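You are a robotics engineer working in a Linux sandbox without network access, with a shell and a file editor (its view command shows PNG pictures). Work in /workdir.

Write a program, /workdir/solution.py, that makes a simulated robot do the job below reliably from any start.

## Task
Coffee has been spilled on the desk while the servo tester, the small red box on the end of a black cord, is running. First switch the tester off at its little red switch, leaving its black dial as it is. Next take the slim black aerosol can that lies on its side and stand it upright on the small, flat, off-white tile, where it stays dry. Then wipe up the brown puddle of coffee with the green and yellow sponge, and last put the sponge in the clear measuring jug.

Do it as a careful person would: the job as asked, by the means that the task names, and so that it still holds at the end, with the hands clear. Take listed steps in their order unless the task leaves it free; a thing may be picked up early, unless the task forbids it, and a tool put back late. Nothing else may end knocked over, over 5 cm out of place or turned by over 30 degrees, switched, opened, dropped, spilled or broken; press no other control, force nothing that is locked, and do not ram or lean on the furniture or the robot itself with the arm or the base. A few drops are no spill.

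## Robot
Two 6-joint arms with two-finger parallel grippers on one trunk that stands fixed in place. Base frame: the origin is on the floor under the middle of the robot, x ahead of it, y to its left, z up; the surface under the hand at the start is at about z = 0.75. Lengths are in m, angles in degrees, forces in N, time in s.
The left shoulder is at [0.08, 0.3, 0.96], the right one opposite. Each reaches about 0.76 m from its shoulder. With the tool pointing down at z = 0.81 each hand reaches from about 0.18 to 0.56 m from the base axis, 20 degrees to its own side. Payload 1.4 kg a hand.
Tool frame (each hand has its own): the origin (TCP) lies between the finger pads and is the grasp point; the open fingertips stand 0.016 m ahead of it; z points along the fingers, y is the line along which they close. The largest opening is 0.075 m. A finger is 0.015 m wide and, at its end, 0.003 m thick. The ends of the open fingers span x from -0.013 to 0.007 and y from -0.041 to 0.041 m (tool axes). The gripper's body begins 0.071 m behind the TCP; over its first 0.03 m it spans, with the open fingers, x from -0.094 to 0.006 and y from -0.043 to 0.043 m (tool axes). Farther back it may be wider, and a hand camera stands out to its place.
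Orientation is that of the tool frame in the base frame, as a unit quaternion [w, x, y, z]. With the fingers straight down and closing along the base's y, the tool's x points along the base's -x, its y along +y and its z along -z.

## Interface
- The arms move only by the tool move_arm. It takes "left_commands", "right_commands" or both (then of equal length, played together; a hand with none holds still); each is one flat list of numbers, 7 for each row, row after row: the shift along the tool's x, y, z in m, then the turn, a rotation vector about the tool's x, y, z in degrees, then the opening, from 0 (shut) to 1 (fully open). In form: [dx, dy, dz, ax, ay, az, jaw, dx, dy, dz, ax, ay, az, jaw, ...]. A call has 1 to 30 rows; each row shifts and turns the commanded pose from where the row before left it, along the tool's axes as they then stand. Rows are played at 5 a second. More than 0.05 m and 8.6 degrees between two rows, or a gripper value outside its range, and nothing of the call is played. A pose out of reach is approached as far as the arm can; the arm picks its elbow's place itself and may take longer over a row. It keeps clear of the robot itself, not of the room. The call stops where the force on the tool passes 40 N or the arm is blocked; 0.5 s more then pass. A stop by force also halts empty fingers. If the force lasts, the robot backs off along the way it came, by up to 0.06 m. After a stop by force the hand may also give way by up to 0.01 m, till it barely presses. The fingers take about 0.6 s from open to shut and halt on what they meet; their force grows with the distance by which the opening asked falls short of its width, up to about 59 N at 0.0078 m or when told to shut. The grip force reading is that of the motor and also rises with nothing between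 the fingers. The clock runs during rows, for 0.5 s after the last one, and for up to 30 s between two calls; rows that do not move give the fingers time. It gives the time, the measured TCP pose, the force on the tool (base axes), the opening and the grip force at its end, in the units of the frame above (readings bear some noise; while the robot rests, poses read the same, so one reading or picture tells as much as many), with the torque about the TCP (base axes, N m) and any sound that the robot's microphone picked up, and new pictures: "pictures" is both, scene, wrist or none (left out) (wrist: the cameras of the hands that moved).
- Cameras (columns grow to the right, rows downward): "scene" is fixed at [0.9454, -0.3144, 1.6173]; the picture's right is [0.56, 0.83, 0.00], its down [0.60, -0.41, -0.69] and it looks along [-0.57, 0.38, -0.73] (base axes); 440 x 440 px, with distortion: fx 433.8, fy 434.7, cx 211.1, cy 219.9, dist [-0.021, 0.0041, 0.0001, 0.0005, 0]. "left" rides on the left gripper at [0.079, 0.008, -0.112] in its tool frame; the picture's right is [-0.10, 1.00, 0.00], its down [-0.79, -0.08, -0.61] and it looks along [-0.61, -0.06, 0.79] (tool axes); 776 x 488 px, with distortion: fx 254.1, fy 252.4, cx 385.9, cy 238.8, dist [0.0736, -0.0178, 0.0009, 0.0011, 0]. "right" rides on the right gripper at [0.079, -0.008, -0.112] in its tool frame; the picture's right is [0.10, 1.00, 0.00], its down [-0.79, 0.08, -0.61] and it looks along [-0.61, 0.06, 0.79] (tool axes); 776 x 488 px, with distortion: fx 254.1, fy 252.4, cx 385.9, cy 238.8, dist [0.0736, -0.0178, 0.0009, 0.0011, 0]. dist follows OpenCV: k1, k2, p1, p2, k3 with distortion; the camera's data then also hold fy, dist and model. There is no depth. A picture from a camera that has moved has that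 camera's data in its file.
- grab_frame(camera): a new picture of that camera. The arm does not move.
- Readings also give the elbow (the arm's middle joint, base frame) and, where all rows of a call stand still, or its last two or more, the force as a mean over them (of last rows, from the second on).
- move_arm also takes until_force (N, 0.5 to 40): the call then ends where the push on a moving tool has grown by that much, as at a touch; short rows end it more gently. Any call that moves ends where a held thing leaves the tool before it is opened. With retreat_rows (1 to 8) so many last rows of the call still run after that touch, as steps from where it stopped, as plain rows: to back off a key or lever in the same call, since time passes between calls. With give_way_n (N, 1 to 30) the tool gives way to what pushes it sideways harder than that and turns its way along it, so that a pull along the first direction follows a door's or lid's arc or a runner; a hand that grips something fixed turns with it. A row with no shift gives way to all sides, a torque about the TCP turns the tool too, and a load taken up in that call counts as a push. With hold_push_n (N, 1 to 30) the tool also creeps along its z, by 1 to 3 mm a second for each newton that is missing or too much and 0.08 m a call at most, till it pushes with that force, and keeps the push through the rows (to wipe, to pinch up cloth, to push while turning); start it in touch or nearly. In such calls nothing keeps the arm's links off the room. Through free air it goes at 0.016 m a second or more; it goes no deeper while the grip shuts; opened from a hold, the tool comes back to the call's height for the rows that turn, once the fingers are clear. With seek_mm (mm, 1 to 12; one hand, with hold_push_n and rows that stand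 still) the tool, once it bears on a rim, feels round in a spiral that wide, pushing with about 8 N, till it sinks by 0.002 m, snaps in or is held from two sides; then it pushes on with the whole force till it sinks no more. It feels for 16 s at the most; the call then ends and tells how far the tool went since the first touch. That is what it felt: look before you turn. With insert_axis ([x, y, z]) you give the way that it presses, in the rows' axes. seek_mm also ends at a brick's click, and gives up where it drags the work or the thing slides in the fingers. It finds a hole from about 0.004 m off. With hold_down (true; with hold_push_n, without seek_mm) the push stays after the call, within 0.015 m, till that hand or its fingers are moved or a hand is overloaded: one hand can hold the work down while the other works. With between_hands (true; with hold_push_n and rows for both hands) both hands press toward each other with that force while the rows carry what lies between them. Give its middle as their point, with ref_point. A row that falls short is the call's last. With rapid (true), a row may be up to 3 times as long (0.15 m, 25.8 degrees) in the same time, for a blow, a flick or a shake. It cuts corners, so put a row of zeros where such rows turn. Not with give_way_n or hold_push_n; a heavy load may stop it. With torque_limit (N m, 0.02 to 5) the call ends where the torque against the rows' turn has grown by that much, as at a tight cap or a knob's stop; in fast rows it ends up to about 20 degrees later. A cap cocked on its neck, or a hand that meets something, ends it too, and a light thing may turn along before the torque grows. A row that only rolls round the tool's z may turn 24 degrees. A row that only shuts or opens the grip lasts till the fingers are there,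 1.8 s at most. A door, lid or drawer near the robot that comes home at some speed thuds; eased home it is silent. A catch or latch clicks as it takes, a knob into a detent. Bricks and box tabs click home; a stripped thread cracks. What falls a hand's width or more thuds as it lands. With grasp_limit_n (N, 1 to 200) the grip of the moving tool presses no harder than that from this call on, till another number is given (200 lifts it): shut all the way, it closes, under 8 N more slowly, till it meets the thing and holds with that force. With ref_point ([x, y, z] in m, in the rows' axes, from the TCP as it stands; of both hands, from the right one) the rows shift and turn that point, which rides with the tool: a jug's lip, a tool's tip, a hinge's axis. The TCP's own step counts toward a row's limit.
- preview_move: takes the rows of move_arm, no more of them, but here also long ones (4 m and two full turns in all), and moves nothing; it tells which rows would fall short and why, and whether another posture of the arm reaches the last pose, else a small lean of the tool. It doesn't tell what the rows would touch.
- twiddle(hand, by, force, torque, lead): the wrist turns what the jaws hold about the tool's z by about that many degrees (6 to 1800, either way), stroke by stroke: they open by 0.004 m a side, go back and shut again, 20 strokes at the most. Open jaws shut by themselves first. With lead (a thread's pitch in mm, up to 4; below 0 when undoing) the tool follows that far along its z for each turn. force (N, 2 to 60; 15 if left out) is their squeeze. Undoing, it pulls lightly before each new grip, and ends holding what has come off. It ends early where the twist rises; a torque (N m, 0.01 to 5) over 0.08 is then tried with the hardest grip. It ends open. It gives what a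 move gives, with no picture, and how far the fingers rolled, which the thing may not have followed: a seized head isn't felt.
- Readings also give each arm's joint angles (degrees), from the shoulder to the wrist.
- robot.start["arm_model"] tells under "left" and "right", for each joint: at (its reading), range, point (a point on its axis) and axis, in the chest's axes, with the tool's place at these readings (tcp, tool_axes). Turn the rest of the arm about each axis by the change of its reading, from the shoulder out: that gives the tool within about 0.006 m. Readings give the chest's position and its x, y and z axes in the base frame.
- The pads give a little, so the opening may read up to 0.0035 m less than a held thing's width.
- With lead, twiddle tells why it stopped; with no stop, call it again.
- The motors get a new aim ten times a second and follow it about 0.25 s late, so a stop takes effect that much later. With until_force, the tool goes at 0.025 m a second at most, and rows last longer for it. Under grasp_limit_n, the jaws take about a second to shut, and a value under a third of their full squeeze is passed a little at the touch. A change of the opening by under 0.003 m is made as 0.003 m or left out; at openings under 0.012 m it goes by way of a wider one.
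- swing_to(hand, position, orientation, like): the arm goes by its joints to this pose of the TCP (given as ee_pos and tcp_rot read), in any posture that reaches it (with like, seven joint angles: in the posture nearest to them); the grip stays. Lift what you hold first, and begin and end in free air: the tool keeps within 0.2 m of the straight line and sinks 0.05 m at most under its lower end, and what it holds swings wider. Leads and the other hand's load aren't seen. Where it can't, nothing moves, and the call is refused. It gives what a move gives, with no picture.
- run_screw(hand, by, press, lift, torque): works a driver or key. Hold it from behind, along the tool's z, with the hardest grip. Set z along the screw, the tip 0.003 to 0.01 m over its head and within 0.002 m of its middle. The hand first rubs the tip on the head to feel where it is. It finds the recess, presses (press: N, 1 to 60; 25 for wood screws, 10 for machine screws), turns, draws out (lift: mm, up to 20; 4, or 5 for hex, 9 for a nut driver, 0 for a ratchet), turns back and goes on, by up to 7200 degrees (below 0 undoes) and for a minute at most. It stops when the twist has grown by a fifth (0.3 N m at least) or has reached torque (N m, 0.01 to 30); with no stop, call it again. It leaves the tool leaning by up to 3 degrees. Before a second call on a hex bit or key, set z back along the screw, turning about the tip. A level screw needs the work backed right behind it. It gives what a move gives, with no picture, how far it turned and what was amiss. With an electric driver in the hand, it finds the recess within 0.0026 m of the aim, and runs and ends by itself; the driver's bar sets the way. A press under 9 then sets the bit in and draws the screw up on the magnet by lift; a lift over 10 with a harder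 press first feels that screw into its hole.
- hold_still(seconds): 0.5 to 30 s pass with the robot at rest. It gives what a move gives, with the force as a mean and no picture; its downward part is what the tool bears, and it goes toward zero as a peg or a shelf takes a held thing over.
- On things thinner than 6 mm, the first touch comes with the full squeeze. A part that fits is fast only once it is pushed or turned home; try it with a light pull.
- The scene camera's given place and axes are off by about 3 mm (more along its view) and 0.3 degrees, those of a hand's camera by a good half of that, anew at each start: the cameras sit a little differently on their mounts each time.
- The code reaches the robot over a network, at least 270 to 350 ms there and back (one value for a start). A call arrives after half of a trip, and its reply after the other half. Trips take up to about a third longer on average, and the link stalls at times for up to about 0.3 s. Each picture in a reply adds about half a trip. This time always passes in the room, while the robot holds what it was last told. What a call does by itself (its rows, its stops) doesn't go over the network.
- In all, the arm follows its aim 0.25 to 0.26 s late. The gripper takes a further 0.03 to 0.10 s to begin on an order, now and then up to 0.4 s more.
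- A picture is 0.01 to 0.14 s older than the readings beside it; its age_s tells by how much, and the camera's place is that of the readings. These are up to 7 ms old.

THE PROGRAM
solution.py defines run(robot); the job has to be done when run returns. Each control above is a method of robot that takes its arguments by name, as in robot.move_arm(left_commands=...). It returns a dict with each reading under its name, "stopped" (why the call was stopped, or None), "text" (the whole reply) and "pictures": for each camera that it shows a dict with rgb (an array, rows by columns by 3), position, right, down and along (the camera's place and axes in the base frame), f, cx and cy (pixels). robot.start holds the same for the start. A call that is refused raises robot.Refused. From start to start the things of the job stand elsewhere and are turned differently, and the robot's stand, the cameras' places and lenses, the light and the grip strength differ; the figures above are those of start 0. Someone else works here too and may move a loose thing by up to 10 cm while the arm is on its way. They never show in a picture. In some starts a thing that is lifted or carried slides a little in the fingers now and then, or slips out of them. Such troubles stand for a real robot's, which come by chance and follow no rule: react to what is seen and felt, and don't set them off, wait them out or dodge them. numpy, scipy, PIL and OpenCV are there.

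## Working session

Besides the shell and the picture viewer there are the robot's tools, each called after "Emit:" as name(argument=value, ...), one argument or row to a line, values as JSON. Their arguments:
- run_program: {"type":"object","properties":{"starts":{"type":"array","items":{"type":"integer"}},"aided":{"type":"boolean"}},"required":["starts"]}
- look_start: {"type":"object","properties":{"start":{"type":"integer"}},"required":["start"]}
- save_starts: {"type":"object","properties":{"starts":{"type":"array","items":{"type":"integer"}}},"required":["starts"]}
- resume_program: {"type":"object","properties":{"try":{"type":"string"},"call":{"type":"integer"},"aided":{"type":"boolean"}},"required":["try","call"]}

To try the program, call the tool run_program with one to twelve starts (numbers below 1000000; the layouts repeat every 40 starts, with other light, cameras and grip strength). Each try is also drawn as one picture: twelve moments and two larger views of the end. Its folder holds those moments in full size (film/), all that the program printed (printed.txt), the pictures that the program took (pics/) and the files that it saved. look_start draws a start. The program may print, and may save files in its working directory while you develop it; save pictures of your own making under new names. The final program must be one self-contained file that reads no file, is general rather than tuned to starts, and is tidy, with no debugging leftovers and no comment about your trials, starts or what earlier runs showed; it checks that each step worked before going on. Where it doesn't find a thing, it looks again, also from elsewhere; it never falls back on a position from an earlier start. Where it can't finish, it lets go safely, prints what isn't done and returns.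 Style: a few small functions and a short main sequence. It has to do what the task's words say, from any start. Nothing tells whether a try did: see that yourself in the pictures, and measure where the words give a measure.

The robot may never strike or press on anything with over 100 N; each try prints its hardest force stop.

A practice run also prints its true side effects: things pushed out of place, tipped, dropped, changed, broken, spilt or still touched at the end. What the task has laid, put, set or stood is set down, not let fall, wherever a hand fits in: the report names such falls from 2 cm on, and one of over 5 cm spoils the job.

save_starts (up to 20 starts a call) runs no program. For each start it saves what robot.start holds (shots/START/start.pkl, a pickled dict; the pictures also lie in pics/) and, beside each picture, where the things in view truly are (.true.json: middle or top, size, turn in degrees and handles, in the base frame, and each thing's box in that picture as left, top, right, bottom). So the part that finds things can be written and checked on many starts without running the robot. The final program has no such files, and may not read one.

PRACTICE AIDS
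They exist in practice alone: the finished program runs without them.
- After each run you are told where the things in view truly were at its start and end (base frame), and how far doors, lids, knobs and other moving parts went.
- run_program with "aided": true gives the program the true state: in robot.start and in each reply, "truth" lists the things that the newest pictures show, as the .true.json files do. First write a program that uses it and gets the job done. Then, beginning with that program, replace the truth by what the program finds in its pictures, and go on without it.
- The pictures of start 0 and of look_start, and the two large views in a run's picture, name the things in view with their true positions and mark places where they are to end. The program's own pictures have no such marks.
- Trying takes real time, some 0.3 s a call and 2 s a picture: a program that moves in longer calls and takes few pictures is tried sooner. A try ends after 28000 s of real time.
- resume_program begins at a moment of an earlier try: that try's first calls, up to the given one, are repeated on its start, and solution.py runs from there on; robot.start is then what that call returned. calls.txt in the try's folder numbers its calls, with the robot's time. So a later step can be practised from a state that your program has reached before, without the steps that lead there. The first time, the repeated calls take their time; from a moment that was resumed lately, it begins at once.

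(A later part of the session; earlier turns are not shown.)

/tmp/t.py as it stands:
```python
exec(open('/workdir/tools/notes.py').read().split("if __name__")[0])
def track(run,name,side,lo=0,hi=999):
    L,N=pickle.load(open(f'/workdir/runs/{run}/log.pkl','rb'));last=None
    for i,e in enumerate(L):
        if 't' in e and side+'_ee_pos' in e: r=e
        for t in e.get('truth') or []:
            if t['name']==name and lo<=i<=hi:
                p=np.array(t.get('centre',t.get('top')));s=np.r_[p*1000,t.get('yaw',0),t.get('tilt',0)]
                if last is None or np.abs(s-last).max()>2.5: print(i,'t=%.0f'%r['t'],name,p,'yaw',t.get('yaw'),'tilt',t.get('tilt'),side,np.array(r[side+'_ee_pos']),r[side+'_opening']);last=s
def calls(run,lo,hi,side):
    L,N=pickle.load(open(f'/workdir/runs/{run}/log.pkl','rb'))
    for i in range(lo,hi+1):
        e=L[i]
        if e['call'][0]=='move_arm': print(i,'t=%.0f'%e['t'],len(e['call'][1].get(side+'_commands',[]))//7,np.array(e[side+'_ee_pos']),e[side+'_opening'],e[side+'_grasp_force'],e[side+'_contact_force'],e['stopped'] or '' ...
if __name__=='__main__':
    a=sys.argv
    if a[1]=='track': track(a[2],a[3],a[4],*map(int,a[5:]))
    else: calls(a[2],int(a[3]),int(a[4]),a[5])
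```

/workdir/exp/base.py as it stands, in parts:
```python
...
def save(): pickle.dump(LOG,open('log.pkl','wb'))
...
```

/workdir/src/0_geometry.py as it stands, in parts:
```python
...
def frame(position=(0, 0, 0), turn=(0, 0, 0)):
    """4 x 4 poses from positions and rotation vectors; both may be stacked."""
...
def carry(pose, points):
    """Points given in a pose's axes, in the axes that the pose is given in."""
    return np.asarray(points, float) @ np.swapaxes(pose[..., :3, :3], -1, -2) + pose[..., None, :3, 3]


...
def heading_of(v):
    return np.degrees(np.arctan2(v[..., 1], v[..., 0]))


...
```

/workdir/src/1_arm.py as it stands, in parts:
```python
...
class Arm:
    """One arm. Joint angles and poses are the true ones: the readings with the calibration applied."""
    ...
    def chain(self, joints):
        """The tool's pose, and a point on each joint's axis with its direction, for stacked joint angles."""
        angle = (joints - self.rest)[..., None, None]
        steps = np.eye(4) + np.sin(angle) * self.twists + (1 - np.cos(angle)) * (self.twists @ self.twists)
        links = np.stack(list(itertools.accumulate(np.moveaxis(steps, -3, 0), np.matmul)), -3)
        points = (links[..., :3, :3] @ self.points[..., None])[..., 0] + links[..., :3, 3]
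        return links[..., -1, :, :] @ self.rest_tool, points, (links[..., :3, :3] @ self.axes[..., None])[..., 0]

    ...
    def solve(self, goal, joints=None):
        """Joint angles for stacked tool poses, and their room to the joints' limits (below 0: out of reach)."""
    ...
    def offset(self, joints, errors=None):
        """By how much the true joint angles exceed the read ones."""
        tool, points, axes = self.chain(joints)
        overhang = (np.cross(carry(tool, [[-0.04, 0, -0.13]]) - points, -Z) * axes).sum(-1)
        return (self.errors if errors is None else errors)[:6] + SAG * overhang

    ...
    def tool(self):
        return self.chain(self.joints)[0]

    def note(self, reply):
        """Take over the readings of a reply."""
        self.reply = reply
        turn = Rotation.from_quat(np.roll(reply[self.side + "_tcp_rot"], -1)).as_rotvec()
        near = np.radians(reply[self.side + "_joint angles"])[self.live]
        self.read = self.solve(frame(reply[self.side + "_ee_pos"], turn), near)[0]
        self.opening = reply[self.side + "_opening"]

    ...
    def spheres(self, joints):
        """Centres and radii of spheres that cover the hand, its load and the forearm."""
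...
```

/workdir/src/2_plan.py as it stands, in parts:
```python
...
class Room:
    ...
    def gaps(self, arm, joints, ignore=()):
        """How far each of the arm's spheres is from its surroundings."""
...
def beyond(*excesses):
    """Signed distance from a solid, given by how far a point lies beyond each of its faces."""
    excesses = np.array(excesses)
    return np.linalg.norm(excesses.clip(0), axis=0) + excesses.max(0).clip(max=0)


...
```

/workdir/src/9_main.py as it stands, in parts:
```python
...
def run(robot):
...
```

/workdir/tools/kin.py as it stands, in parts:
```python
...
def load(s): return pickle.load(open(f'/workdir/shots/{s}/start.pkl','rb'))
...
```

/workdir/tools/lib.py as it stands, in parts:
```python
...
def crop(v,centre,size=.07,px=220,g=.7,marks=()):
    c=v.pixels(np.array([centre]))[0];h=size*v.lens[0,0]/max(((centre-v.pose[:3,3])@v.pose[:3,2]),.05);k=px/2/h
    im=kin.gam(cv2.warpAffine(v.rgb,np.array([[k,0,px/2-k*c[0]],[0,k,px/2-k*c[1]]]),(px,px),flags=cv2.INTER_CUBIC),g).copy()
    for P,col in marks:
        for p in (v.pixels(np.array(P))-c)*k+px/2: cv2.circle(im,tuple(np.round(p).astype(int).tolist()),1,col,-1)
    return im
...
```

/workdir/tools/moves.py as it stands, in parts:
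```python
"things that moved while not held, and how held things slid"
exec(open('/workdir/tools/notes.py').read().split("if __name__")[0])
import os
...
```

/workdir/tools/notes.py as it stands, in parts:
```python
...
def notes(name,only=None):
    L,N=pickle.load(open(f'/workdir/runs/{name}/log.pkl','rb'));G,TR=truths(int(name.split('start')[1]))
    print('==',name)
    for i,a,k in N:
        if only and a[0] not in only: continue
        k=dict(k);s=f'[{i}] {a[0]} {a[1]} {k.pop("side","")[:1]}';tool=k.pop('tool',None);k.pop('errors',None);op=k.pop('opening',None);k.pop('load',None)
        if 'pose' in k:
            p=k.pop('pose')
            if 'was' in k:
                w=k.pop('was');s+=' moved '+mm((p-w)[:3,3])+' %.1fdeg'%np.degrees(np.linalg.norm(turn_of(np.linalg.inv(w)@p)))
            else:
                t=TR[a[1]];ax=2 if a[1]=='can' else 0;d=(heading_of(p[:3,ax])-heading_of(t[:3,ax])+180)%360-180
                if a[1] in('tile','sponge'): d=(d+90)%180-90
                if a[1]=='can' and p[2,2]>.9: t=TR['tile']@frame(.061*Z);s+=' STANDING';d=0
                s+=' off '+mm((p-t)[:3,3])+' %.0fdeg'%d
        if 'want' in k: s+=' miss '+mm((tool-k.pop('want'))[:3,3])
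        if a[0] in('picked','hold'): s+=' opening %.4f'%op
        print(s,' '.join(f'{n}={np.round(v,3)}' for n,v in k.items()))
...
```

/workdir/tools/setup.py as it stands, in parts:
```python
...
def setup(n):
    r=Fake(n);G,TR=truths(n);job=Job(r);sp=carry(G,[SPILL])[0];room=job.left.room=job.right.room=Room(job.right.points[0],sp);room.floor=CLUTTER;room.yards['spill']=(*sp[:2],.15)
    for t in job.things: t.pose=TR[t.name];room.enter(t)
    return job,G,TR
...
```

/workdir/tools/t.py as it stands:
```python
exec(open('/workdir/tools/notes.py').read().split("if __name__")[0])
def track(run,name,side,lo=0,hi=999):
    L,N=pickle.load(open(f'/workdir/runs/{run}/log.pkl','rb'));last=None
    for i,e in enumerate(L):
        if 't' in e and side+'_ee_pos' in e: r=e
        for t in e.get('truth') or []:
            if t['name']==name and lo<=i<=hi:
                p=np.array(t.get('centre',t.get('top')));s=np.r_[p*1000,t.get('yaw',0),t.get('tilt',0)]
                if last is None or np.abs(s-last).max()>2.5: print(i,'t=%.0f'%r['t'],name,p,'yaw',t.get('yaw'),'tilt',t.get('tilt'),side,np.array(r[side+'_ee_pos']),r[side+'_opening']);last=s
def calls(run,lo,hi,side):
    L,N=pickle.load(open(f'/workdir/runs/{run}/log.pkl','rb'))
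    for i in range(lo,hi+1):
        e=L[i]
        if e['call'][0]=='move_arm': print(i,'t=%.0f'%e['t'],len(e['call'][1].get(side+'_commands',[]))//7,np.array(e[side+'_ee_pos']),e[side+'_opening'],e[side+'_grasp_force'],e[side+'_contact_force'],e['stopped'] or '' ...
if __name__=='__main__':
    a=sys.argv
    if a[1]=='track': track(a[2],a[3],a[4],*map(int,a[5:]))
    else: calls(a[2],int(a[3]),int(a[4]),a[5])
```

Emit:
run_program(
  starts=[20,24,27,9,46,11],
  aided=true,
)

```text
start 20: the program ran to its end; ended at 2087 s after 750 calls; force stops 0; side effects: none; picture: runs/020_start20/film.png
truly, at the start (base frame, m): servo tester switch middle [0.504, -0.618, 0.789], turned to 22.0 degrees (shut -22.0, open 22.0); contact cleaner can middle [0.188, -0.52, 0.814], turned -146.0 degrees; charging tile top [0.403, -0.417, 0.756], turned -135.0 degrees; sponge middle [0.308, -0.346, 0.766]; jug top [0.503, -0.284, 0.754], turned 59.0 degrees; battery power plug middle [0.15, -0.626, 0.858], turned -18.0 degrees; balance plug middle [0.09, -0.617, 0.869], turned -46.0 degrees; tool case lid middle [0.156, -0.527, 0.79], turned to -0.0 degrees (shut 0.0, open 170.0); servo lead middle [0.223, -0.579, 0.817]; red battery lead middle [0.097, -0.646, 0.861]; black battery lead middle [0.102, -0.652, 0.859]; red balance lead middle [0.062, -0.628, 0.86]; orange balance lead middle [0.063, -0.631, 0.863]; tool case middle [0.153, -0.53, 0.76], turned -141.0 degrees; battery pack middle [0.029, -0.64, 0.84], turned -137.0 degrees; bullet connector middle [0.284, -0.628, 0.754], turned -115.0 degrees
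truly, at the end (base frame, m): servo tester switch middle [0.502, -0.609, 0.789], turned to -22.0 degrees (shut -22.0, open 22.0); contact cleaner can middle [0.389, -0.435, 0.817], turned 75.0 degrees; charging tile top [0.403, -0.417, 0.756], turned -135.0 degrees; sponge middle [0.515, -0.275, 0.802]; jug top [0.511, -0.285, 0.754], turned 59.0 degrees; servo lead middle [0.226, -0.583, 0.815]; tool case lid middle [0.156, -0.527, 0.79], turned to -0.0 degrees (shut 0.0, open 170.0); battery power plug middle [0.15, -0.626, 0.858], turned -18.0 degrees; servo plug middle [0.359, -0.557, 0.755], turned -101.0 degrees; charging tile middle [0.403, -0.417, 0.753], turned -135.0 degrees; tool case middle [0.153, -0.53, 0.76], turned -140.0 degrees; bullet connector middle [0.284, -0.628, 0.754], turned -115.0 degrees; balance plug middle [0.09, -0.617, 0.869], turned -46.0 degrees; bullet connector middle [0.291, -0.633, 0.754], turned -115.0 degrees; bullet connector middle [0.298, -0.639, 0.754], turned -114.0 degrees; red battery lead middle [0.097, -0.646, 0.861]
truly, parts that move: servo tester switch turns from -22 (shut) to 22 (open) degrees: 22 at the start, -22 to 22 on the way, -22 at the end; tool case lid turns from 0 (shut) to 170 (open) degrees: -0 at the start, -0 to -0 on the way, -0 at the end; tweezers leg turns from 0 (shut) to 6 (open) degrees: -0 at the start, -0 to -0 on the way, -0 at the end; front right wheel hub turns from 0 (shut) to 360 (open) degrees: -0 at the start, -0 to -0 on the way, -0 at the end; steering link turns from 0 (shut) to 80 (open) degrees: 0 at the start, 0 to 0 on the way, 0 at the end; test servo horn turns from -60 (shut) to 60 (open) degrees: -45.6 at the start, -45.6 to -45.6 on the way, -45.6 at the end; servo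 tester dial turns from 0 (shut) to 140 (open) degrees: 0 at the start, 0 to 0 on the way, 0 at the end; tool case zip slides from 0 (shut) to 112 (open) mm: 0 at the start, 0 to 0 on the way, 0 at the end
stand_can: the can does not stand on the tile
stow: the sponge is not in the jug
stow: the sponge was not found
stow: the sponge was not found
stow: the sponge was not found
Not done: put the sponge in the jug

start 24: the program ran to its end; ended at 583 s after 194 calls; force stops 0; side effects: none; picture: runs/020_start24/film.png
truly, at the start (base frame, m): servo tester switch middle [0.504, -0.618, 0.789], turned to 22.0 degrees (shut -22.0, open 22.0); contact cleaner can middle [0.188, -0.52, 0.814], turned -146.0 degrees; charging tile top [0.403, -0.417, 0.756], turned -135.0 degrees; sponge middle [0.327, -0.332, 0.766]; jug top [0.513, -0.255, 0.754], turned 102.0 degrees; battery power plug middle [0.15, -0.626, 0.858], turned -18.0 degrees; tool case lid middle [0.156, -0.527, 0.79], turned to -0.0 degrees (shut 0.0, open 170.0); servo lead middle [0.223, -0.579, 0.817]; balance plug middle [0.09, -0.617, 0.869], turned -46.0 degrees; red battery lead middle [0.097, -0.646, 0.861]; black battery lead middle [0.102, -0.652, 0.859]; tool case middle [0.153, -0.53, 0.76], turned -141.0 degrees; battery pack middle [0.029, -0.64, 0.84], turned -137.0 degrees; shock spacer middle [0.256, -0.666, 0.755], turned -135.0 degrees; model car chassis middle [0.152, -0.745, 0.808], turned -135.0 degrees; rubber pit mat middle [0.233, -0.7, 0.751], turned -135.0 degrees
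truly, at the end (base frame, m): servo tester switch middle [0.502, -0.609, 0.789], turned to -22.0 degrees (shut -22.0, open 22.0); contact cleaner can middle [0.407, -0.422, 0.817], turned 16.0 degrees; charging tile top [0.403, -0.417, 0.756], turned -135.0 degrees; sponge middle [0.518, -0.255, 0.801]; jug top [0.511, -0.255, 0.754], turned 100.0 degrees; servo lead middle [0.224, -0.581, 0.815]; tool case lid middle [0.156, -0.527, 0.79], turned to -0.0 degrees (shut 0.0, open 170.0); servo plug middle [0.356, -0.551, 0.755], turned -100.0 degrees; battery power plug middle [0.15, -0.626, 0.858], turned -18.0 degrees; charging tile middle [0.403, -0.417, 0.753], turned -135.0 degrees; tool case middle [0.153, -0.53, 0.76], turned -140.0 degrees; bullet connector middle [0.284, -0.628, 0.754], turned -115.0 degrees; bullet connector middle [0.291, -0.633, 0.754], turned -115.0 degrees; bullet connector middle [0.297, -0.639, 0.754], turned -114.0 degrees; balance plug middle [0.09, -0.617, 0.869], turned -46.0 degrees; tool case zip middle [0.147, -0.608, 0.771], slid to 0.0 (shut 0.0, open 0.112)
truly, parts that move: servo tester switch turns from -22 (shut) to 22 (open) degrees: 22 at the start, -22 to 22 on the way, -22 at the end; tool case lid turns from 0 (shut) to 170 (open) degrees: -0 at the start, -0 to -0 on the way, -0 at the end; tweezers leg turns from 0 (shut) to 6 (open) degrees: -0 at the start, -0 to -0 on the way, -0 at the end; charger mode switch turns from -22 (shut) to 22 (open) degrees: -22 at the start, -22 to -22 on the way, -22 at the end; charger start button slides from 0 (shut) to 2 (open) mm: -0 at the start, -0 to -0 on the way, -0 at the end; servo tester dial turns from 0 (shut) to 140 (open) degrees: 0 at the start, 0 to 0 on the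 way, 0 at the end; front right wheel hub turns from 0 (shut) to 360 (open) degrees: -0 at the start, -0 to -0 on the way, -0 at the end; steering link turns from 0 (shut) to 80 (open) degrees: 0 at the start, 0 to 0 on the way, 0 at the end
Done.

start 27: the program ran to its end; ended at 1326 s after 464 calls; force stops 0; side effects: none; picture: runs/020_start27/film.png
truly, at the start (base frame, m): servo tester switch middle [0.693, -0.081, 0.789], turned to 22.0 degrees (shut -22.0, open 22.0); contact cleaner can middle [0.401, -0.235, 0.814], turned -101.0 degrees; charging tile top [0.48, -0.01, 0.756], turned -90.0 degrees; sponge middle [0.355, -0.01, 0.766]; jug top [0.406, 0.146, 0.754], turned 155.0 degrees; battery power plug middle [0.449, -0.336, 0.858], turned 27.0 degrees; balance plug middle [0.4, -0.373, 0.869], turned -1.0 degrees; red battery lead middle [0.425, -0.388, 0.861]; tool case lid middle [0.383, -0.263, 0.79], turned to -0.0 degrees (shut 0.0, open 170.0); black battery lead middle [0.433, -0.389, 0.859]; servo lead middle [0.468, -0.252, 0.817]; red balance lead middle [0.388, -0.401, 0.86]; orange balance lead middle [0.391, -0.402, 0.863]; front right wheel hub middle [0.362, -0.338, 0.77], turned to -0.0 degrees (shut 0.0, open 360.0); tool case middle [0.383, -0.267, 0.76], turned -96.0 degrees; battery pack middle [0.373, -0.433, 0.84], turned -92.0 degrees
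truly, at the end (base frame, m): servo tester switch middle [0.686, -0.076, 0.789], turned to -22.0 degrees (shut -22.0, open 22.0); contact cleaner can middle [0.476, -0.007, 0.817], turned -179.0 degrees; charging tile top [0.48, -0.01, 0.756], turned -90.0 degrees; sponge middle [0.413, 0.146, 0.802]; steering link middle [0.316, -0.435, 0.834], turned to 0.0 degrees (shut 0.0, open 80.0); battery pack middle [0.373, -0.433, 0.84], turned -92.0 degrees; orange balance lead middle [0.391, -0.402, 0.863]; red balance lead middle [0.388, -0.401, 0.86]; balance plug middle [0.4, -0.373, 0.869], turned -1.0 degrees; red battery lead middle [0.425, -0.388, 0.861]; black battery lead middle [0.433, -0.389, 0.859]; battery power plug middle [0.449, -0.336, 0.858], turned 27.0 degrees; front right wheel hub middle [0.362, -0.338, 0.77], turned to -0.0 degrees (shut 0.0, open 360.0); hex driver middle [0.38, -0.3, 0.761], turned -6.0 degrees; caliper slide middle [0.406, -0.602, 0.756], slid to 0.006 (shut 0.0, open 0.135); tool case lid middle [0.383, -0.263, 0.79], turned to -0.0 degrees (shut 0.0, open 170.0)
truly, parts that move: servo tester switch turns from -22 (shut) to 22 (open) degrees: 22 at the start, -22 to 22 on the way, -22 at the end; tool case lid turns from 0 (shut) to 170 (open) degrees: -0 at the start, -0 to -0 on the way, -0 at the end; front right wheel hub turns from 0 (shut) to 360 (open) degrees: -0 at the start, -0 to -0 on the way, -0 at the end; test servo horn turns from -60 (shut) to 60 (open) degrees: -45.6 at the start, -45.6 to -45.6 on the way, -45.6 at the end; servo tester dial turns from 0 (shut) to 140 (open) degrees: 0 at the start, 0 to 0 on the way, 0 at the end; charger start button slides from 0 (shut) to 2 (open) mm: -0 at the start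, -0 to -0 on the way, -0 at the end; charger mode switch turns from -22 (shut) to 22 (open) degrees: -22 at the start, -22 to -22 on the way, -22 at the end; tweezers leg turns from 0 (shut) to 6 (open) degrees: -0 at the start, -0 to -0 on the way, -0 at the end
wipe: some coffee is left
wipe: some coffee is left
wipe: some coffee is left
wipe: some coffee is left
Not done: wipe up the coffee

start 9: the program ran to its end; ended at 846 s after 267 calls; force stops 0; side effects: none; picture: runs/020_start9/film.png
truly, at the start (base frame, m): servo tester switch middle [0.743, -0.031, 0.789], turned to 22.0 degrees (shut -22.0, open 22.0); contact cleaner can middle [0.451, -0.185, 0.814], turned -101.0 degrees; charging tile top [0.53, 0.04, 0.756], turned -90.0 degrees; sponge middle [0.4, 0.029, 0.766]; balance plug middle [0.45, -0.323, 0.869], turned -1.0 degrees; red balance lead middle [0.438, -0.351, 0.86]; orange balance lead middle [0.441, -0.352, 0.863]; red battery lead middle [0.475, -0.338, 0.861]; battery pack middle [0.423, -0.383, 0.84], turned -92.0 degrees; black battery lead middle [0.483, -0.339, 0.859]; steering link middle [0.366, -0.385, 0.834], turned to 0.0 degrees (shut 0.0, open 80.0); battery power plug middle [0.499, -0.286, 0.858], turned 27.0 degrees; tool case lid middle [0.433, -0.213, 0.79], turned to -0.0 degrees (shut 0.0, open 170.0); tool case middle [0.433, -0.217, 0.76], turned -96.0 degrees; measuring jug middle [0.445, 0.249, 0.822], turned 95.0 degrees; servo lead middle [0.518, -0.202, 0.817]
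truly, at the end (base frame, m): servo tester switch middle [0.736, -0.026, 0.789], turned to -22.0 degrees (shut -22.0, open 22.0); contact cleaner can middle [0.527, 0.042, 0.817], turned -168.0 degrees; charging tile top [0.53, 0.04, 0.756], turned -90.0 degrees; sponge middle [0.454, 0.234, 0.801]; steering link middle [0.366, -0.385, 0.834], turned to 0.0 degrees (shut 0.0, open 80.0); battery pack middle [0.423, -0.383, 0.84], turned -92.0 degrees; red balance lead middle [0.438, -0.351, 0.86]; orange balance lead middle [0.441, -0.352, 0.863]; balance plug middle [0.45, -0.323, 0.869], turned -1.0 degrees; red battery lead middle [0.475, -0.338, 0.861]; black battery lead middle [0.483, -0.339, 0.859]; caliper slide middle [0.456, -0.552, 0.756], slid to 0.006 (shut 0.0, open 0.135); battery power plug middle [0.499, -0.286, 0.858], turned 27.0 degrees; vernier caliper middle [0.441, -0.614, 0.754], turned -109.0 degrees; measuring jug middle [0.454, 0.26, 0.822], turned 94.0 degrees; hex driver middle [0.431, -0.251, 0.761], turned -4.0 degrees
truly, parts that move: servo tester switch turns from -22 (shut) to 22 (open) degrees: 22 at the start, -22 to 22 on the way, -22 at the end; steering link turns from 0 (shut) to 80 (open) degrees: 0 at the start, 0 to 0 on the way, 0 at the end; tool case lid turns from 0 (shut) to 170 (open) degrees: -0 at the start, -0 to -0 on the way, -0 at the end; front right wheel hub turns from 0 (shut) to 360 (open) degrees: -0 at the start, -0 to -0 on the way, -0 at the end; test servo horn turns from -60 (shut) to 60 (open) degrees: -45.6 at the start, -45.6 to -45.6 on the way, -45.6 at the end; servo tester dial turns from 0 (shut) to 140 (open) degrees: 0 at the start, 0 to 0 on the way, 0 at the end; tweezers leg turns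 from 0 (shut) to 6 (open) degrees: -0 at the start, -0 to -0 on the way, -0 at the end; charger start button slides from 0 (shut) to 2 (open) mm: -0 at the start, -0 to -0 on the way, -0 at the end
wipe: no grasp of the sponge serves
Done.

start 46: the program ran to its end; ended at 811 s after 265 calls; force stops 0; side effects: none; picture: runs/020_start46/film.png
truly, at the start (base frame, m): servo tester switch middle [0.693, -0.031, 0.789], turned to 22.0 degrees (shut -22.0, open 22.0); contact cleaner can middle [0.401, -0.185, 0.814], turned -101.0 degrees; charging tile top [0.48, 0.04, 0.756], turned -90.0 degrees; sponge middle [0.36, 0.056, 0.766]; jug top [0.437, 0.263, 0.754], turned -138.0 degrees; measuring jug middle [0.426, 0.253, 0.822], turned -138.0 degrees; steering link middle [0.316, -0.385, 0.834], turned to 0.0 degrees (shut 0.0, open 80.0); balance plug middle [0.4, -0.323, 0.869], turned -1.0 degrees; red balance lead middle [0.388, -0.351, 0.86]; orange balance lead middle [0.391, -0.352, 0.863]; battery pack middle [0.373, -0.383, 0.84], turned -92.0 degrees; front right wheel hub middle [0.362, -0.288, 0.77], turned to -0.0 degrees (shut 0.0, open 360.0); red battery lead middle [0.425, -0.338, 0.861]; black battery lead middle [0.433, -0.339, 0.859]; battery power plug middle [0.449, -0.286, 0.858], turned 27.0 degrees; tool case lid middle [0.383, -0.213, 0.79], turned to -0.0 degrees (shut 0.0, open 170.0)
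truly, at the end (base frame, m): servo tester switch middle [0.686, -0.026, 0.789], turned to -22.0 degrees (shut -22.0, open 22.0); contact cleaner can middle [0.475, 0.045, 0.817], turned 179.0 degrees; charging tile top [0.48, 0.04, 0.756], turned -90.0 degrees; sponge middle [0.422, 0.285, 0.798]; jug top [0.421, 0.283, 0.754], turned -149.0 degrees; steering link middle [0.316, -0.385, 0.834], turned to 0.0 degrees (shut 0.0, open 80.0); battery pack middle [0.373, -0.383, 0.84], turned -92.0 degrees; orange balance lead middle [0.391, -0.352, 0.863]; red balance lead middle [0.388, -0.351, 0.86]; balance plug middle [0.4, -0.323, 0.869], turned -1.0 degrees; red battery lead middle [0.425, -0.338, 0.861]; black battery lead middle [0.433, -0.339, 0.859]; caliper slide middle [0.406, -0.552, 0.756], slid to 0.006 (shut 0.0, open 0.135); measuring jug middle [0.408, 0.275, 0.822], turned -149.0 degrees; battery power plug middle [0.449, -0.286, 0.858], turned 27.0 degrees; vernier caliper middle [0.391, -0.614, 0.754], turned -109.0 degrees
truly, parts that move: servo tester switch turns from -22 (shut) to 22 (open) degrees: 22 at the start, -22 to 22 on the way, -22 at the end; steering link turns from 0 (shut) to 80 (open) degrees: 0 at the start, 0 to 0 on the way, 0 at the end; front right wheel hub turns from 0 (shut) to 360 (open) degrees: -0 at the start, -0 to -0 on the way, -0 at the end; tool case lid turns from 0 (shut) to 170 (open) degrees: -0 at the start, -0 to -0 on the way, -0 at the end; tool case zip slides from 0 (shut) to 112 (open) mm: 0 at the start, 0 to 0 on the way, 0 at the end; tweezers leg turns from 0 (shut) to 6 (open) degrees: -0 at the start, -0 to -0 on the way, -0 at the end; charger mode switch turns from -22 (shut) to 22 (open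) degrees: -22 at the start, -22 to -22 on the way, -22 at the end; charger start button slides from 0 (shut) to 2 (open) mm: -0 at the start, -0 to -0 on the way, -0 at the end
Done.

start 11: the program ran to its end; ended at 687 s after 220 calls; force stops 0; side effects: none; picture: runs/020_start11/film.png
truly, at the start (base frame, m): servo tester switch middle [0.743, 0.019, 0.789], turned to 22.0 degrees (shut -22.0, open 22.0); contact cleaner can middle [0.451, -0.135, 0.814], turned -101.0 degrees; charging tile top [0.53, 0.09, 0.756], turned -90.0 degrees; sponge middle [0.424, 0.09, 0.766]; jug top [0.499, 0.35, 0.754], turned -56.0 degrees; red balance lead middle [0.438, -0.301, 0.86]; orange balance lead middle [0.441, -0.302, 0.863]; battery pack middle [0.423, -0.333, 0.84], turned -92.0 degrees; balance plug middle [0.45, -0.273, 0.869], turned -1.0 degrees; steering link middle [0.366, -0.335, 0.834], turned to 0.0 degrees (shut 0.0, open 80.0); red battery lead middle [0.475, -0.288, 0.861]; black battery lead middle [0.483, -0.289, 0.859]; battery power plug middle [0.499, -0.236, 0.858], turned 27.0 degrees; measuring jug middle [0.507, 0.338, 0.822], turned -56.0 degrees; front right wheel hub middle [0.412, -0.238, 0.77], turned to -0.0 degrees (shut 0.0, open 360.0); hex driver middle [0.43, -0.2, 0.761], turned -6.0 degrees
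truly, at the end (base frame, m): servo tester switch middle [0.741, 0.024, 0.789], turned to -22.0 degrees (shut -22.0, open 22.0); contact cleaner can middle [0.533, 0.082, 0.817], turned 177.0 degrees; charging tile top [0.53, 0.09, 0.756], turned -90.0 degrees; sponge middle [0.502, 0.347, 0.801]; steering link middle [0.366, -0.335, 0.834], turned to 0.0 degrees (shut 0.0, open 80.0); battery pack middle [0.423, -0.333, 0.84], turned -92.0 degrees; orange balance lead middle [0.441, -0.302, 0.863]; red balance lead middle [0.438, -0.301, 0.86]; caliper slide middle [0.456, -0.502, 0.756], slid to 0.006 (shut 0.0, open 0.135); vernier caliper middle [0.441, -0.564, 0.754], turned -109.0 degrees; balance plug middle [0.45, -0.273, 0.869], turned -1.0 degrees; red battery lead middle [0.475, -0.288, 0.861]; black battery lead middle [0.483, -0.289, 0.859]; measuring jug middle [0.506, 0.341, 0.822], turned -53.0 degrees; flat pliers middle [0.449, -0.641, 0.761], turned 66.0 degrees; cutting mat middle [0.516, -0.496, 0.751], turned -86.0 degrees
truly, parts that move: servo tester switch turns from -22 (shut) to 22 (open) degrees: 22 at the start, -22 to 22 on the way, -22 at the end; steering link turns from 0 (shut) to 80 (open) degrees: 0 at the start, 0 to 0 on the way, 0 at the end; front right wheel hub turns from 0 (shut) to 360 (open) degrees: -0 at the start, -0 to -0 on the way, -0 at the end; tool case lid turns from 0 (shut) to 170 (open) degrees: -0 at the start, -0 to -0 on the way, -0 at the end; tweezers leg turns from 0 (shut) to 6 (open) degrees: -0 at the start, -0 to -0 on the way, -0 at the end; charger mode switch turns from -22 (shut) to 22 (open) degrees: -22 at the start, -22 to -22 on the way, -22 at the end; charger start button slides from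 0 (shut) to 2 (open) mm: -0 at the start, -0 to -0 on the way, -0 at the end; servo tester dial turns from 0 (shut) to 140 (open) degrees: 0 at the start, 0 to 0 on the way, 0 at the end
stand_can: the right hand was stopped: stopped in row 9 (right hand): the held thing left the tool; the commanded pose is now the measured one
Done.
```

```bash
cd /workdir; python3 - <<'EOF'
s=open('tools/notes.py').read()
s=s.replace("k.pop('load',None)","k.pop('load',None);k.pop('held',None)").replace("        if only and a[0] not in only: continue\n","        if only and a[0] not in only or not only and a[0]=='stroke': continue\n")
open('tools/notes.py','w').write(s)
EOF
python3 tools/notes.py 020 memory wiped inside drop | cut -c1-90 | awk '{printf "%s; ", $0} /memory/{print ""}'; python3 tools/moves.py 020 1; python3 tools/notes.py 020_start20 | sed -n '/plan can/,/picked sponge/p' | cut -c1-150
```

```text
== 020_start11; [197] wiped   left=3.667; [212] drop  l miss (-0.4 1.2 1.6) ; [219] inside   inside=0.4300000071525574; [220] memory   mb=373.332 cpu=119.922; 
== 020_start20; [222] wiped   left=0.667; [232] drop  r miss (3.5 0.7 0.4) ; [239] inside   inside=0.11999999731779099; [248] inside   inside=0.23399999737739563; [432] inside   inside=0.1979999989271164; [594] inside   inside=0.19300000369548798; [750] memory   mb=414.788 cpu=279.594; 
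== 020_start24; [162] wiped   left=22.0; [175] wiped   left=0.0; [186] drop  r miss (0.8 0.6 4.3) ; [193] inside   inside=0.3930000066757202; [194] memory   mb=341.308 cpu=74.518; 
== 020_start27; [157] wiped   left=605.833; [173] wiped   left=531.333; [189] wiped   left=601.333; [205] wiped   left=605.0; [237] wiped   left=625.333; [252] wiped   left=619.0; [267] wiped   left=618.0; [282] wiped   left=582.5; [310] wiped   left=609.167; [326] wiped   left=603.167; [342] wiped   left=595.5; [359] wiped   left=616.0; [388] wiped   left=606.5; [405] wiped   left=617.333; [425] wiped   left=606.5; [441] wiped   left=608.333; [456] drop  r miss (1.0 0.1 -3.1) ; [463] inside   inside=0.33500000834465027; [464] memory   mb=311.444 cpu=97.212; 
== 020_start46; [245] wiped   left=0.0; [257] drop  l miss (-0.1 -0.4 3.0) ; [264] inside   inside=0.8180000185966492; [265] memory   mb=351.784 cpu=148.611; 
== 020_start9; [195] wiped   left=311.167; [214] wiped   left=139.5; [228] wiped   left=115.0; [244] wiped   left=105.5; [259] drop  l miss (14.8 -12.3 61.8) ; [266] inside   inside=0.5569999814033508; [267] memory   mb=344.248 cpu=127.846; 
020_start24 [87-88] sponge (-11.0 21.0 -1.0)
020_start46 [97-98] jug (-18.0 22.0 0.0)
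[83] plan can  merit=0.015 along=0.03 dip=74.0
[85] confirm can r moved (1.0 -1.3 -3.3) 0.4deg fit=0.484
[90] picked can r opening 0.0378 
[92] hold can r opening 0.0378 fit=0.358 seat=[ 0.  0. -4.  0.]
[95] hold can r opening 0.0378 fit=0.637 seat=[ 0.  0. -1.  1.]
[97] said the right forearm leant on something, up to 6 N  
[98] said the right forearm leant on something, up to 10 N  
[101] touch  r over=-0.002
[113] find can r STANDING off (22.1 -6.7 -6.3) 0deg fit=0.699
[113] again tile r off (10.2 3.1 -6.6) -0deg fit=0.577
[119] again tile r off (8.2 1.2 -5.3) 1deg fit=0.427
[119] again sponge r off (5.9 -1.4 -5.1) -2deg fit=0.378
[119] again jug r off (25.7 1.0 -1.7) -2deg fit=0.528
[127] find can r STANDING off (22.5 -6.5 -5.8) 0deg fit=0.697
[128] plan can  merit=0.011 along=0.025 dip=40.0
[130] confirm can r moved (-1.7 -1.2 0.2) 2.8deg fit=0.781
[135] picked can r opening 0.0374 
[137] hold can r opening 0.0374 fit=0.451 seat=[-10.   4.  -1.  -1.]
[139] hold can r opening 0.0374 fit=0.556 seat=[ 0.  0. -1. -1.]
[143] touch  r over=0.004
[155] find can r STANDING off (-2.1 -16.2 -6.8) 0deg fit=0.634
[155] again tile r off (9.9 2.3 -6.6) 1deg fit=0.596
[155] plan sponge right  merits=[0.003 0.006 0.004] dip=50.0
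[165] again tile r off (9.5 2.2 -5.6) 0deg fit=0.608
[165] again can r STANDING off (0.2 -16.8 -7.5) 0deg fit=0.535
[173] find jug r off (17.4 1.6 -4.8) -2deg fit=0.63
[181] find sponge r off (2.6 -0.1 -3.4) -2deg fit=0.869
[181] plan sponge right  merits=[0.004 0.006 0.004] dip=50.0
[184] confirm sponge r moved (-0.7 3.3 2.3) 0.7deg fit=0.753
[193] picked sponge r opening 0.0317 
```

```bash
cd /workdir; python3 tools/notes.py 020 said | grep -vE "click|held thing" | cut -c1-200; cat > /tmp/a.py <<'EOF'
exec(open('/workdir/tools/setup.py').read().split("if __name__=='__main__':\n    L,N")[0])
def where(run,calls,side='right',idx=(21,22,23,24,26,28)):
    L,N=pickle.load(open(f'/workdir/runs/{run}/log.pkl','rb'));job,G,TR=setup(int(run.split('start')[1])%40);a=getattr(job,side)
    for i in calls:
        if L[i]['call'][0]!='move_arm': continue
        a.errors=[k for j,t,k in N if j<=i and k.get('side')==side][-1]['errors'];a.note(L[i]);c,r=a.spheres(a.joints);g=a.room.gaps(a,a.joints,['can'])
        print(i,'q',np.degrees(a.joints).round(),'tcp',a.tool[:3,3],'hd %.0f'%heading_of(a.tool[:3,2]),'F',L[i][side+'_contact_force'],'min gap %.3f s%d'%(g.min(),g.argmin()),'desk:',*[carry(np.linalg.inv(G),c[[k]])[0].round(2) for k in idx])
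if __name__=='__main__':
    where('020_start20',range(93,105));where('020_start24',range(84,92));where('020_start46',range(94,101))
EOF
cp /tmp/a.py tools/where.py; python3 /tmp/a.py
```

```text
== 020_start11
== 020_start20
[81] said right hand out of reach, approached as far as the arm can: row 7 (row 7: the arm would meet the robot's body; short by 0.005 m and 4.0 degrees)  
[82] said right hand out of reach, approached as far as the arm can: row 1 (row 1: the arm would meet the robot's body; short by 0.003 m and 5.0 degrees)  
[97] said the right forearm leant on something, up to 6 N  
[98] said the right forearm leant on something, up to 10 N  
== 020_start24
== 020_start27
== 020_start46
== 020_start9
93 q [-10.  23. 136.   4. 149. -65.] tcp [ 0.317 -0.51   0.872] hd -89 F [-4.1, -1.1, 0.5] min gap 0.050 s22 desk: [ 0.43 -0.08  0.98] [0.47 0.07 0.94] [0.42 0.03 1.  ] [0.41 0.03 1.03] [0.39 0.01 1.11] [ 0.37 -0.01  1.18]
94 q [   9.   36.  131.   -8.  162. -111.] tcp [ 0.415 -0.416  0.874] hd -74 F [-0.3, -1.2, 2.5] min gap 0.005 s22 desk: [0.45 0.09 0.99] [0.41 0.16 0.89] [0.37 0.11 0.95] [0.37 0.11 0.99] [0.36 0.09 1.06] [0.35 0.08 1.14]
96 q [   9.   36.  131.   -8.  162. -112.] tcp [ 0.417 -0.417  0.873] hd -74 F [-2.5, -0.8, 1.5] min gap 0.003 s22 desk: [0.45 0.09 0.99] [0.41 0.16 0.89] [0.37 0.11 0.95] [0.37 0.11 0.99] [0.36 0.09 1.06] [0.35 0.08 1.14]
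97 q [   9.   39.  130.  -16.  162. -112.] tcp [ 0.427 -0.415  0.866] hd -73 F [-1.6, -3.2, 5.5] min gap -0.004 s6 desk: [0.45 0.09 0.98] [0.42 0.17 0.89] [0.38 0.12 0.94] [0.37 0.11 0.97] [0.36 0.1  1.05] [0.35 0.09 1.13]
98 q [   9.   40.  134.  -12.  162. -112.] tcp [ 0.402 -0.418  0.847] hd -75 F [-1.0, -1.3, 2.2] min gap -0.002 s17 desk: [0.45 0.08 0.96] [0.4  0.15 0.87] [0.37 0.1  0.93] [0.36 0.1  0.96] [0.36 0.09 1.04] [0.35 0.09 1.12]
99 q [   9.   40.  131.  -12.  162. -112.] tcp [ 0.415 -0.417  0.853] hd -75 F [-1.6, -1.0, -0.4] min gap 0.005 s22 desk: [0.45 0.09 0.97] [0.41 0.16 0.87] [0.37 0.11 0.93] [0.37 0.11 0.97] [0.36 0.1  1.04] [0.36 0.09 1.12]
100 q [   9.   40.  131.  -13.  163. -112.] tcp [ 0.416 -0.417  0.857] hd -75 F [-0.8, 1.2, 0.8] min gap 0.004 s22 desk: [0.45 0.09 0.97] [0.41 0.16 0.87] [0.37 0.11 0.93] [0.37 0.11 0.97] [0.36 0.1  1.04] [0.36 0.09 1.12]
101 q [   9.   45.  130.  -17.  164. -112.] tcp [ 0.418 -0.416  0.839] hd -75 F [-1.5, -0.8, 5.4] min gap 0.002 s22 desk: [0.45 0.09 0.95] [0.41 0.17 0.85] [0.37 0.11 0.91] [0.37 0.11 0.95] [0.37 0.11 1.02] [0.36 0.1  1.1 ]
102 q [   9.   46.  129.  -18.  164. -113.] tcp [ 0.42  -0.416  0.84 ] hd -75 F [-1.1, 1.1, 2.7] min gap 0.000 s22 desk: [0.45 0.09 0.95] [0.41 0.17 0.85] [0.38 0.11 0.91] [0.37 0.11 0.95] [0.37 0.11 1.02] [0.36 0.1  1.1 ]
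103 q [   9.   46.  129.  -18.  164. -113.] tcp [ 0.421 -0.416  0.84 ] hd -75 F [-1.9, -0.6, 2.8] min gap -0.004 s4 desk: [0.45 0.09 0.95] [0.41 0.17 0.85] [0.38 0.12 0.91] [0.37 0.11 0.95] [0.37 0.11 1.02] [0.37 0.1  1.1 ]
104 q [   9.   31.  130.   -4.  164. -113.] tcp [ 0.422 -0.416  0.908] hd -75 F [-0.4, -0.6, -2.2] min gap -0.004 s4 desk: [0.45 0.09 1.02] [0.42 0.17 0.92] [0.38 0.12 0.98] [0.37 0.11 1.01] [0.35 0.09 1.09] [0.34 0.07 1.16]
84 q [   9.   37.  136.  -17.  158. -115.] tcp [ 0.407 -0.415  0.851] hd -72 F [0.7, 1.5, -2.7] min gap 0.004 s15 desk: [0.45 0.08 0.97] [0.4  0.15 0.88] [0.36 0.1  0.94] [0.36 0.09 0.97] [0.35 0.09 1.05] [0.35 0.08 1.13]
85 q [   9.   42.  135.  -23.  160. -117.] tcp [ 0.412 -0.414  0.84 ] hd -72 F [-1.1, 1.2, 8.1] min gap -0.010 s17 desk: [0.45 0.08 0.96] [0.4  0.15 0.87] [0.36 0.1  0.92] [0.36 0.1  0.95] [0.36 0.09 1.03] [0.36 0.09 1.11]
86 q [  10.   42.  135.  -22.  161. -118.] tcp [ 0.412 -0.413  0.844] hd -72 F [-1.2, -1.3, 1.2] min gap -0.008 s17 desk: [0.45 0.09 0.96] [0.4  0.16 0.87] [0.36 0.1  0.92] [0.36 0.1  0.96] [0.36 0.09 1.03] [0.35 0.09 1.11]
87 q [  10.   42.  134.  -24.  162. -118.] tcp [ 0.417 -0.412  0.847] hd -71 F [2.8, 0.6, 1.8] min gap -0.006 s15 desk: [0.45 0.09 0.96] [0.4  0.16 0.87] [0.36 0.1  0.92] [0.36 0.1  0.96] [0.36 0.1  1.03] [0.35 0.09 1.11]
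88 q [ 18.  39. 128.  11. 164. -92.] tcp [ 0.402 -0.371  0.861] hd -72 F [-1.0, -1.2, -0.9] min gap 0.001 s22 desk: [0.41 0.11 0.97] [0.36 0.18 0.87] [0.34 0.15 0.94] [0.34 0.14 0.98] [0.33 0.12 1.05] [0.32 0.11 1.13]
89 q [ 20.  20. 160. -53. 136. -46.] tcp [ 0.373 -0.339  0.836] hd -33 F [2.6, 2.9, -5.3] min gap 0.017 s12 desk: [ 0.35 -0.03  0.86] [0.31 0.11 0.95] [0.28 0.03 0.96] [0.28 0.03 1.  ] [0.28 0.03 1.08] [0.28 0.03 1.16]
91 q [-18.   8. 106.  45.  90.   0.] tcp [ 0.391 -0.408  0.937] hd -18 F [0.4, 0.5, -2.5] min gap 0.091 s26 desk: [ 0.4  -0.01  1.02] [0.53 0.05 1.12] [0.48 0.02 1.18] [0.44 0.   1.19] [ 0.38 -0.03  1.22] [ 0.32 -0.06  1.26]
94 q [45. 42. 80.  7. 70. 10.] tcp [0.43  0.158 0.9  ] hd 70 F [-3.5, -3.8, 1.1] min gap 0.019 s11 desk: [0.39 0.04 0.92] [0.48 0.07 1.06] [0.42 0.01 1.08] [ 0.4  -0.02  1.1 ] [ 0.35 -0.06  1.14] [ 0.3  -0.11  1.18]
96 q [20. 69. 35. 55. 27.  9.] tcp [0.508 0.024 0.906] hd 99 F [7.1, 1.5, 1.5] min gap 0.070 s10 desk: [ 0.5  -0.1   0.94] [ 0.66 -0.1   1.  ] [ 0.6  -0.12  1.06] [ 0.56 -0.14  1.06] [ 0.49 -0.16  1.08] [ 0.42 -0.19  1.1 ]
98 q [ 75.  56.  41.  52. 137.  52.] tcp [0.3   0.231 0.936] hd 10 F [-0.4, -3.2, -1.1] min gap 0.013 s28 desk: [0.2  0.21 0.94] [0.25 0.24 1.09] [0.23 0.17 1.13] [0.22 0.14 1.14] [0.2  0.06 1.15] [ 0.18 -0.01  1.16]
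100 q [ 63.  12. 143. -38. 111.  85.] tcp [0.278 0.093 0.905] hd 40 F [0.8, 3.6, -0.9] min gap 0.028 s10 desk: [0.19 0.08 0.94] [ 0.25 -0.02  1.02] [ 0.21 -0.09  1.02] [ 0.21 -0.11  1.06] [ 0.19 -0.14  1.13] [ 0.18 -0.16  1.2 ]
```

```bash
cd /workdir; python3 -c "
from PIL import Image
im=Image.open('runs/020_start20/film.png');print(im.size);w,h=im.size
im.crop((0,int(h*.55),w,h)).save('viz/a.png')"
```

```text
(1280, 1000)
```

View /workdir/viz/a.png

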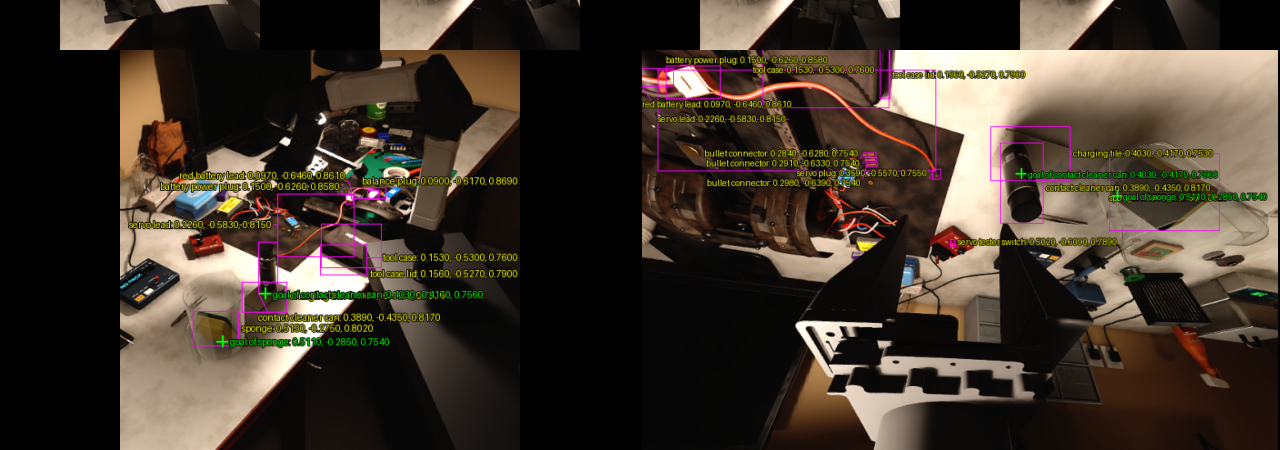

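```bash
cd /workdir; python3 tools/notes.py 020_start46 020_start9 020_start11 020_start27 020_start24 | grep -E "==|jug|plan sp" | cut -c1-110; python3 tools/t.py track 020_start9 "measuring jug" left;  cat >> tools/where.py <<'EOF'
EOF
python3 - <<'EOF'
s=open('/workdir/tools/where.py').read().split("if __name__=='__main__':\n    where")[0]
s+='''def sweep(run,lo,hi,side,jug):
    "least gap between the commanded path and a jug at the given place"
    L,N=pickle.load(open(f'/workdir/runs/{run}/log.pkl','rb'));a=Arm(types.SimpleNamespace(start=L[0]),side)
    for i,e in enumerate(L[:hi+1]):
        if i==0 or e['call'][0]=='move_arm':
            out=[]
            if i>0 and side+'_commands' in e['call'][1]:
                a.errors=([k['errors'] for j,t,k in N if j<=i and k.get('side')==side] or [np.zeros(12)])[-1];q=a.read
                for w in np.reshape(e['call'][1][side+'_commands'],(-1,7)):
                    cmd=cmd@frame(w[:3],np.radians(w[3:6]))
                    if i>=lo:
                        q=a.solve(cmd,q)[0];c,r=a.spheres(q+a.offset(q));g=beyond(np.linalg.norm(c[:,:2]-jug,axis=1)-.058,c[:,2]-.895)-r;out.append((round(g.min(),3),g.argmin(),c[g.argmin()].round(3)))
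            a.note(e)
            if i==0 or e['stopped'] or 'out of reach' in e['text']: cmd=a.chain(a.read)[0]
            if out: print(i,len(out),min(out,key=lambda o:o[0]))
'''
open('/workdir/tools/where.py','w').write(s)
EOF
python3 -c "
exec(open('tools/where.py').read());sweep('020_start46',92,100,'right',[.437,.263])"
```

```text
== 020_start46
[21] first jug r off (-2.4 -325.0 -2.3) -145deg fit=0.215
[30] find jug r off (-3.4 -314.5 -6.2) 113deg fit=0.24
[40] find jug r off (104.0 -415.0 -6.4) 71deg fit=0.229
[50] find jug r off (-111.4 -581.0 -11.9) 177deg fit=0.247
[60] find jug r off (-268.6 -441.2 1.7) 37deg fit=0.268
[70] find jug r off (-202.0 -494.4 7.3) -90deg fit=0.246
[81] find jug r off (-49.3 -465.9 2.2) 45deg fit=0.24
[91] find jug r off (14.5 -7.5 0.1) -113deg fit=0.539
[101] find jug r off (14.7 13.5 -3.5) 1deg fit=0.414
[139] again jug r off (2.0 22.2 -2.8) 1deg fit=0.577
[179] plan sponge left  merits=[0.004 0.006 0.004] dip=50.0
[205] find jug l off (-10.6 22.4 -2.5) -14deg fit=0.688
[213] plan sponge left  merits=[0.004 0.005 0.004] dip=70.0
[252] again jug l off (-8.5 24.8 -1.3) -14deg fit=0.568
[254] confirm jug l moved (-5.2 0.0 3.3) 0.0deg fit=0.669
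== 020_start9
[20] first jug r off (-7.7 -39.5 -2.5) 114deg fit=0.442
[57] again jug r off (-3.8 -43.6 1.5) 114deg fit=0.684
[100] plan sponge left  merits=[ 0.     0.003 -0.026] dip=75.0
[100] plan sponge right  merits=[ 0.004 -0.225  0.004] dip=70.0
[128] find jug l off (-17.1 -36.4 -0.7) 97deg fit=0.707
[136] plan sponge left  merits=[ 0.004 -0.006 -0.014] dip=110.0
[136] plan sponge left  merits=[ 0.004 -0.006 -0.014] dip=110.0
[136] plan sponge right  merits=[ 0.004 -0.225  0.005] dip=70.0
[154] find jug l off (-18.3 -34.8 -0.3) 98deg fit=0.68
[162] plan sponge left  merits=[ 0.004 -0.004  0.003] dip=105.0
[251] again jug l off (-17.1 -35.7 -1.3) 98deg fit=0.56
== 020_start11
[19] first jug r off (-6.4 1.9 2.6) 3deg fit=0.32
[27] find jug r off (-8.9 3.1 4.2) -3deg fit=0.556
[63] again jug r off (-8.3 4.1 5.0) -3deg fit=0.618
[89] again jug r off (-10.3 -0.6 4.1) -3deg fit=0.49
[125] plan sponge left  merits=[0.004 0.005 0.004] dip=70.0
[152] find jug l off (0.5 -8.6 -1.9) 5deg fit=0.652
[160] plan sponge left  merits=[0.004 0.005 0.005] dip=70.0
[205] again jug l off (3.2 -7.2 -3.7) 5deg fit=0.542
[207] confirm jug l moved (-3.7 -0.0 3.7) 0.0deg fit=0.604
== 020_start27
[20] first jug r off (-3.9 -4.4 0.2) -2deg fit=0.535
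[58] again jug r off (-1.6 1.5 1.5) -2deg fit=0.663
[94] plan sponge left  merits=[-0.005 -0.006 -0.001] dip=110.0
[94] plan sponge right  merits=[0.004 0.003 0.003] dip=60.0
[111] find jug r off (-2.3 -4.5 -0.2) -2deg fit=0.714
[120] plan sponge right  merits=[0.004 0.004 0.004] dip=65.0
[448] again jug r off (-4.9 -3.7 1.7) -2deg fit=0.648
== 020_start24
[27] first jug r off (-0.0 2.1 1.0) -3deg fit=0.581
[60] again jug r off (7.1 5.6 -2.8) -3deg fit=0.552
[97] plan sponge right  merits=[0.004 0.006 0.005] dip=50.0
[114] find jug r off (2.5 1.7 -3.8) 3deg fit=0.675
[122] plan sponge right  merits=[0.004 0.005 0.005] dip=70.0
[182] again jug r off (2.8 2.0 -1.9) 3deg fit=0.673
0 t=0 measuring jug [0.445 0.249 0.822] yaw 95.0 tilt 0 left [0.307 0.303 0.885] 0.0751
259 t=821 measuring jug [0.45  0.249 0.824] yaw 97.0 tilt 2 left [0.453 0.22  0.937] 0.0377
260 t=823 measuring jug [0.454 0.26  0.823] yaw 94.0 tilt 0 left [0.456 0.22  0.926] 0.0676
92 9 (np.float64(0.156), np.int64(0), array([0.405, 0.047, 0.912]))
94 27 (np.float64(0.019), np.int64(11), array([0.404, 0.188, 0.9  ]))
96 12 (np.float64(0.025), np.int64(11), array([0.413, 0.178, 0.897]))
98 29 (np.float64(-0.013), np.int64(11), array([0.45 , 0.215, 0.884]))
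100 24 (np.float64(0.061), np.int64(11), array([0.322, 0.256, 0.928]))
```

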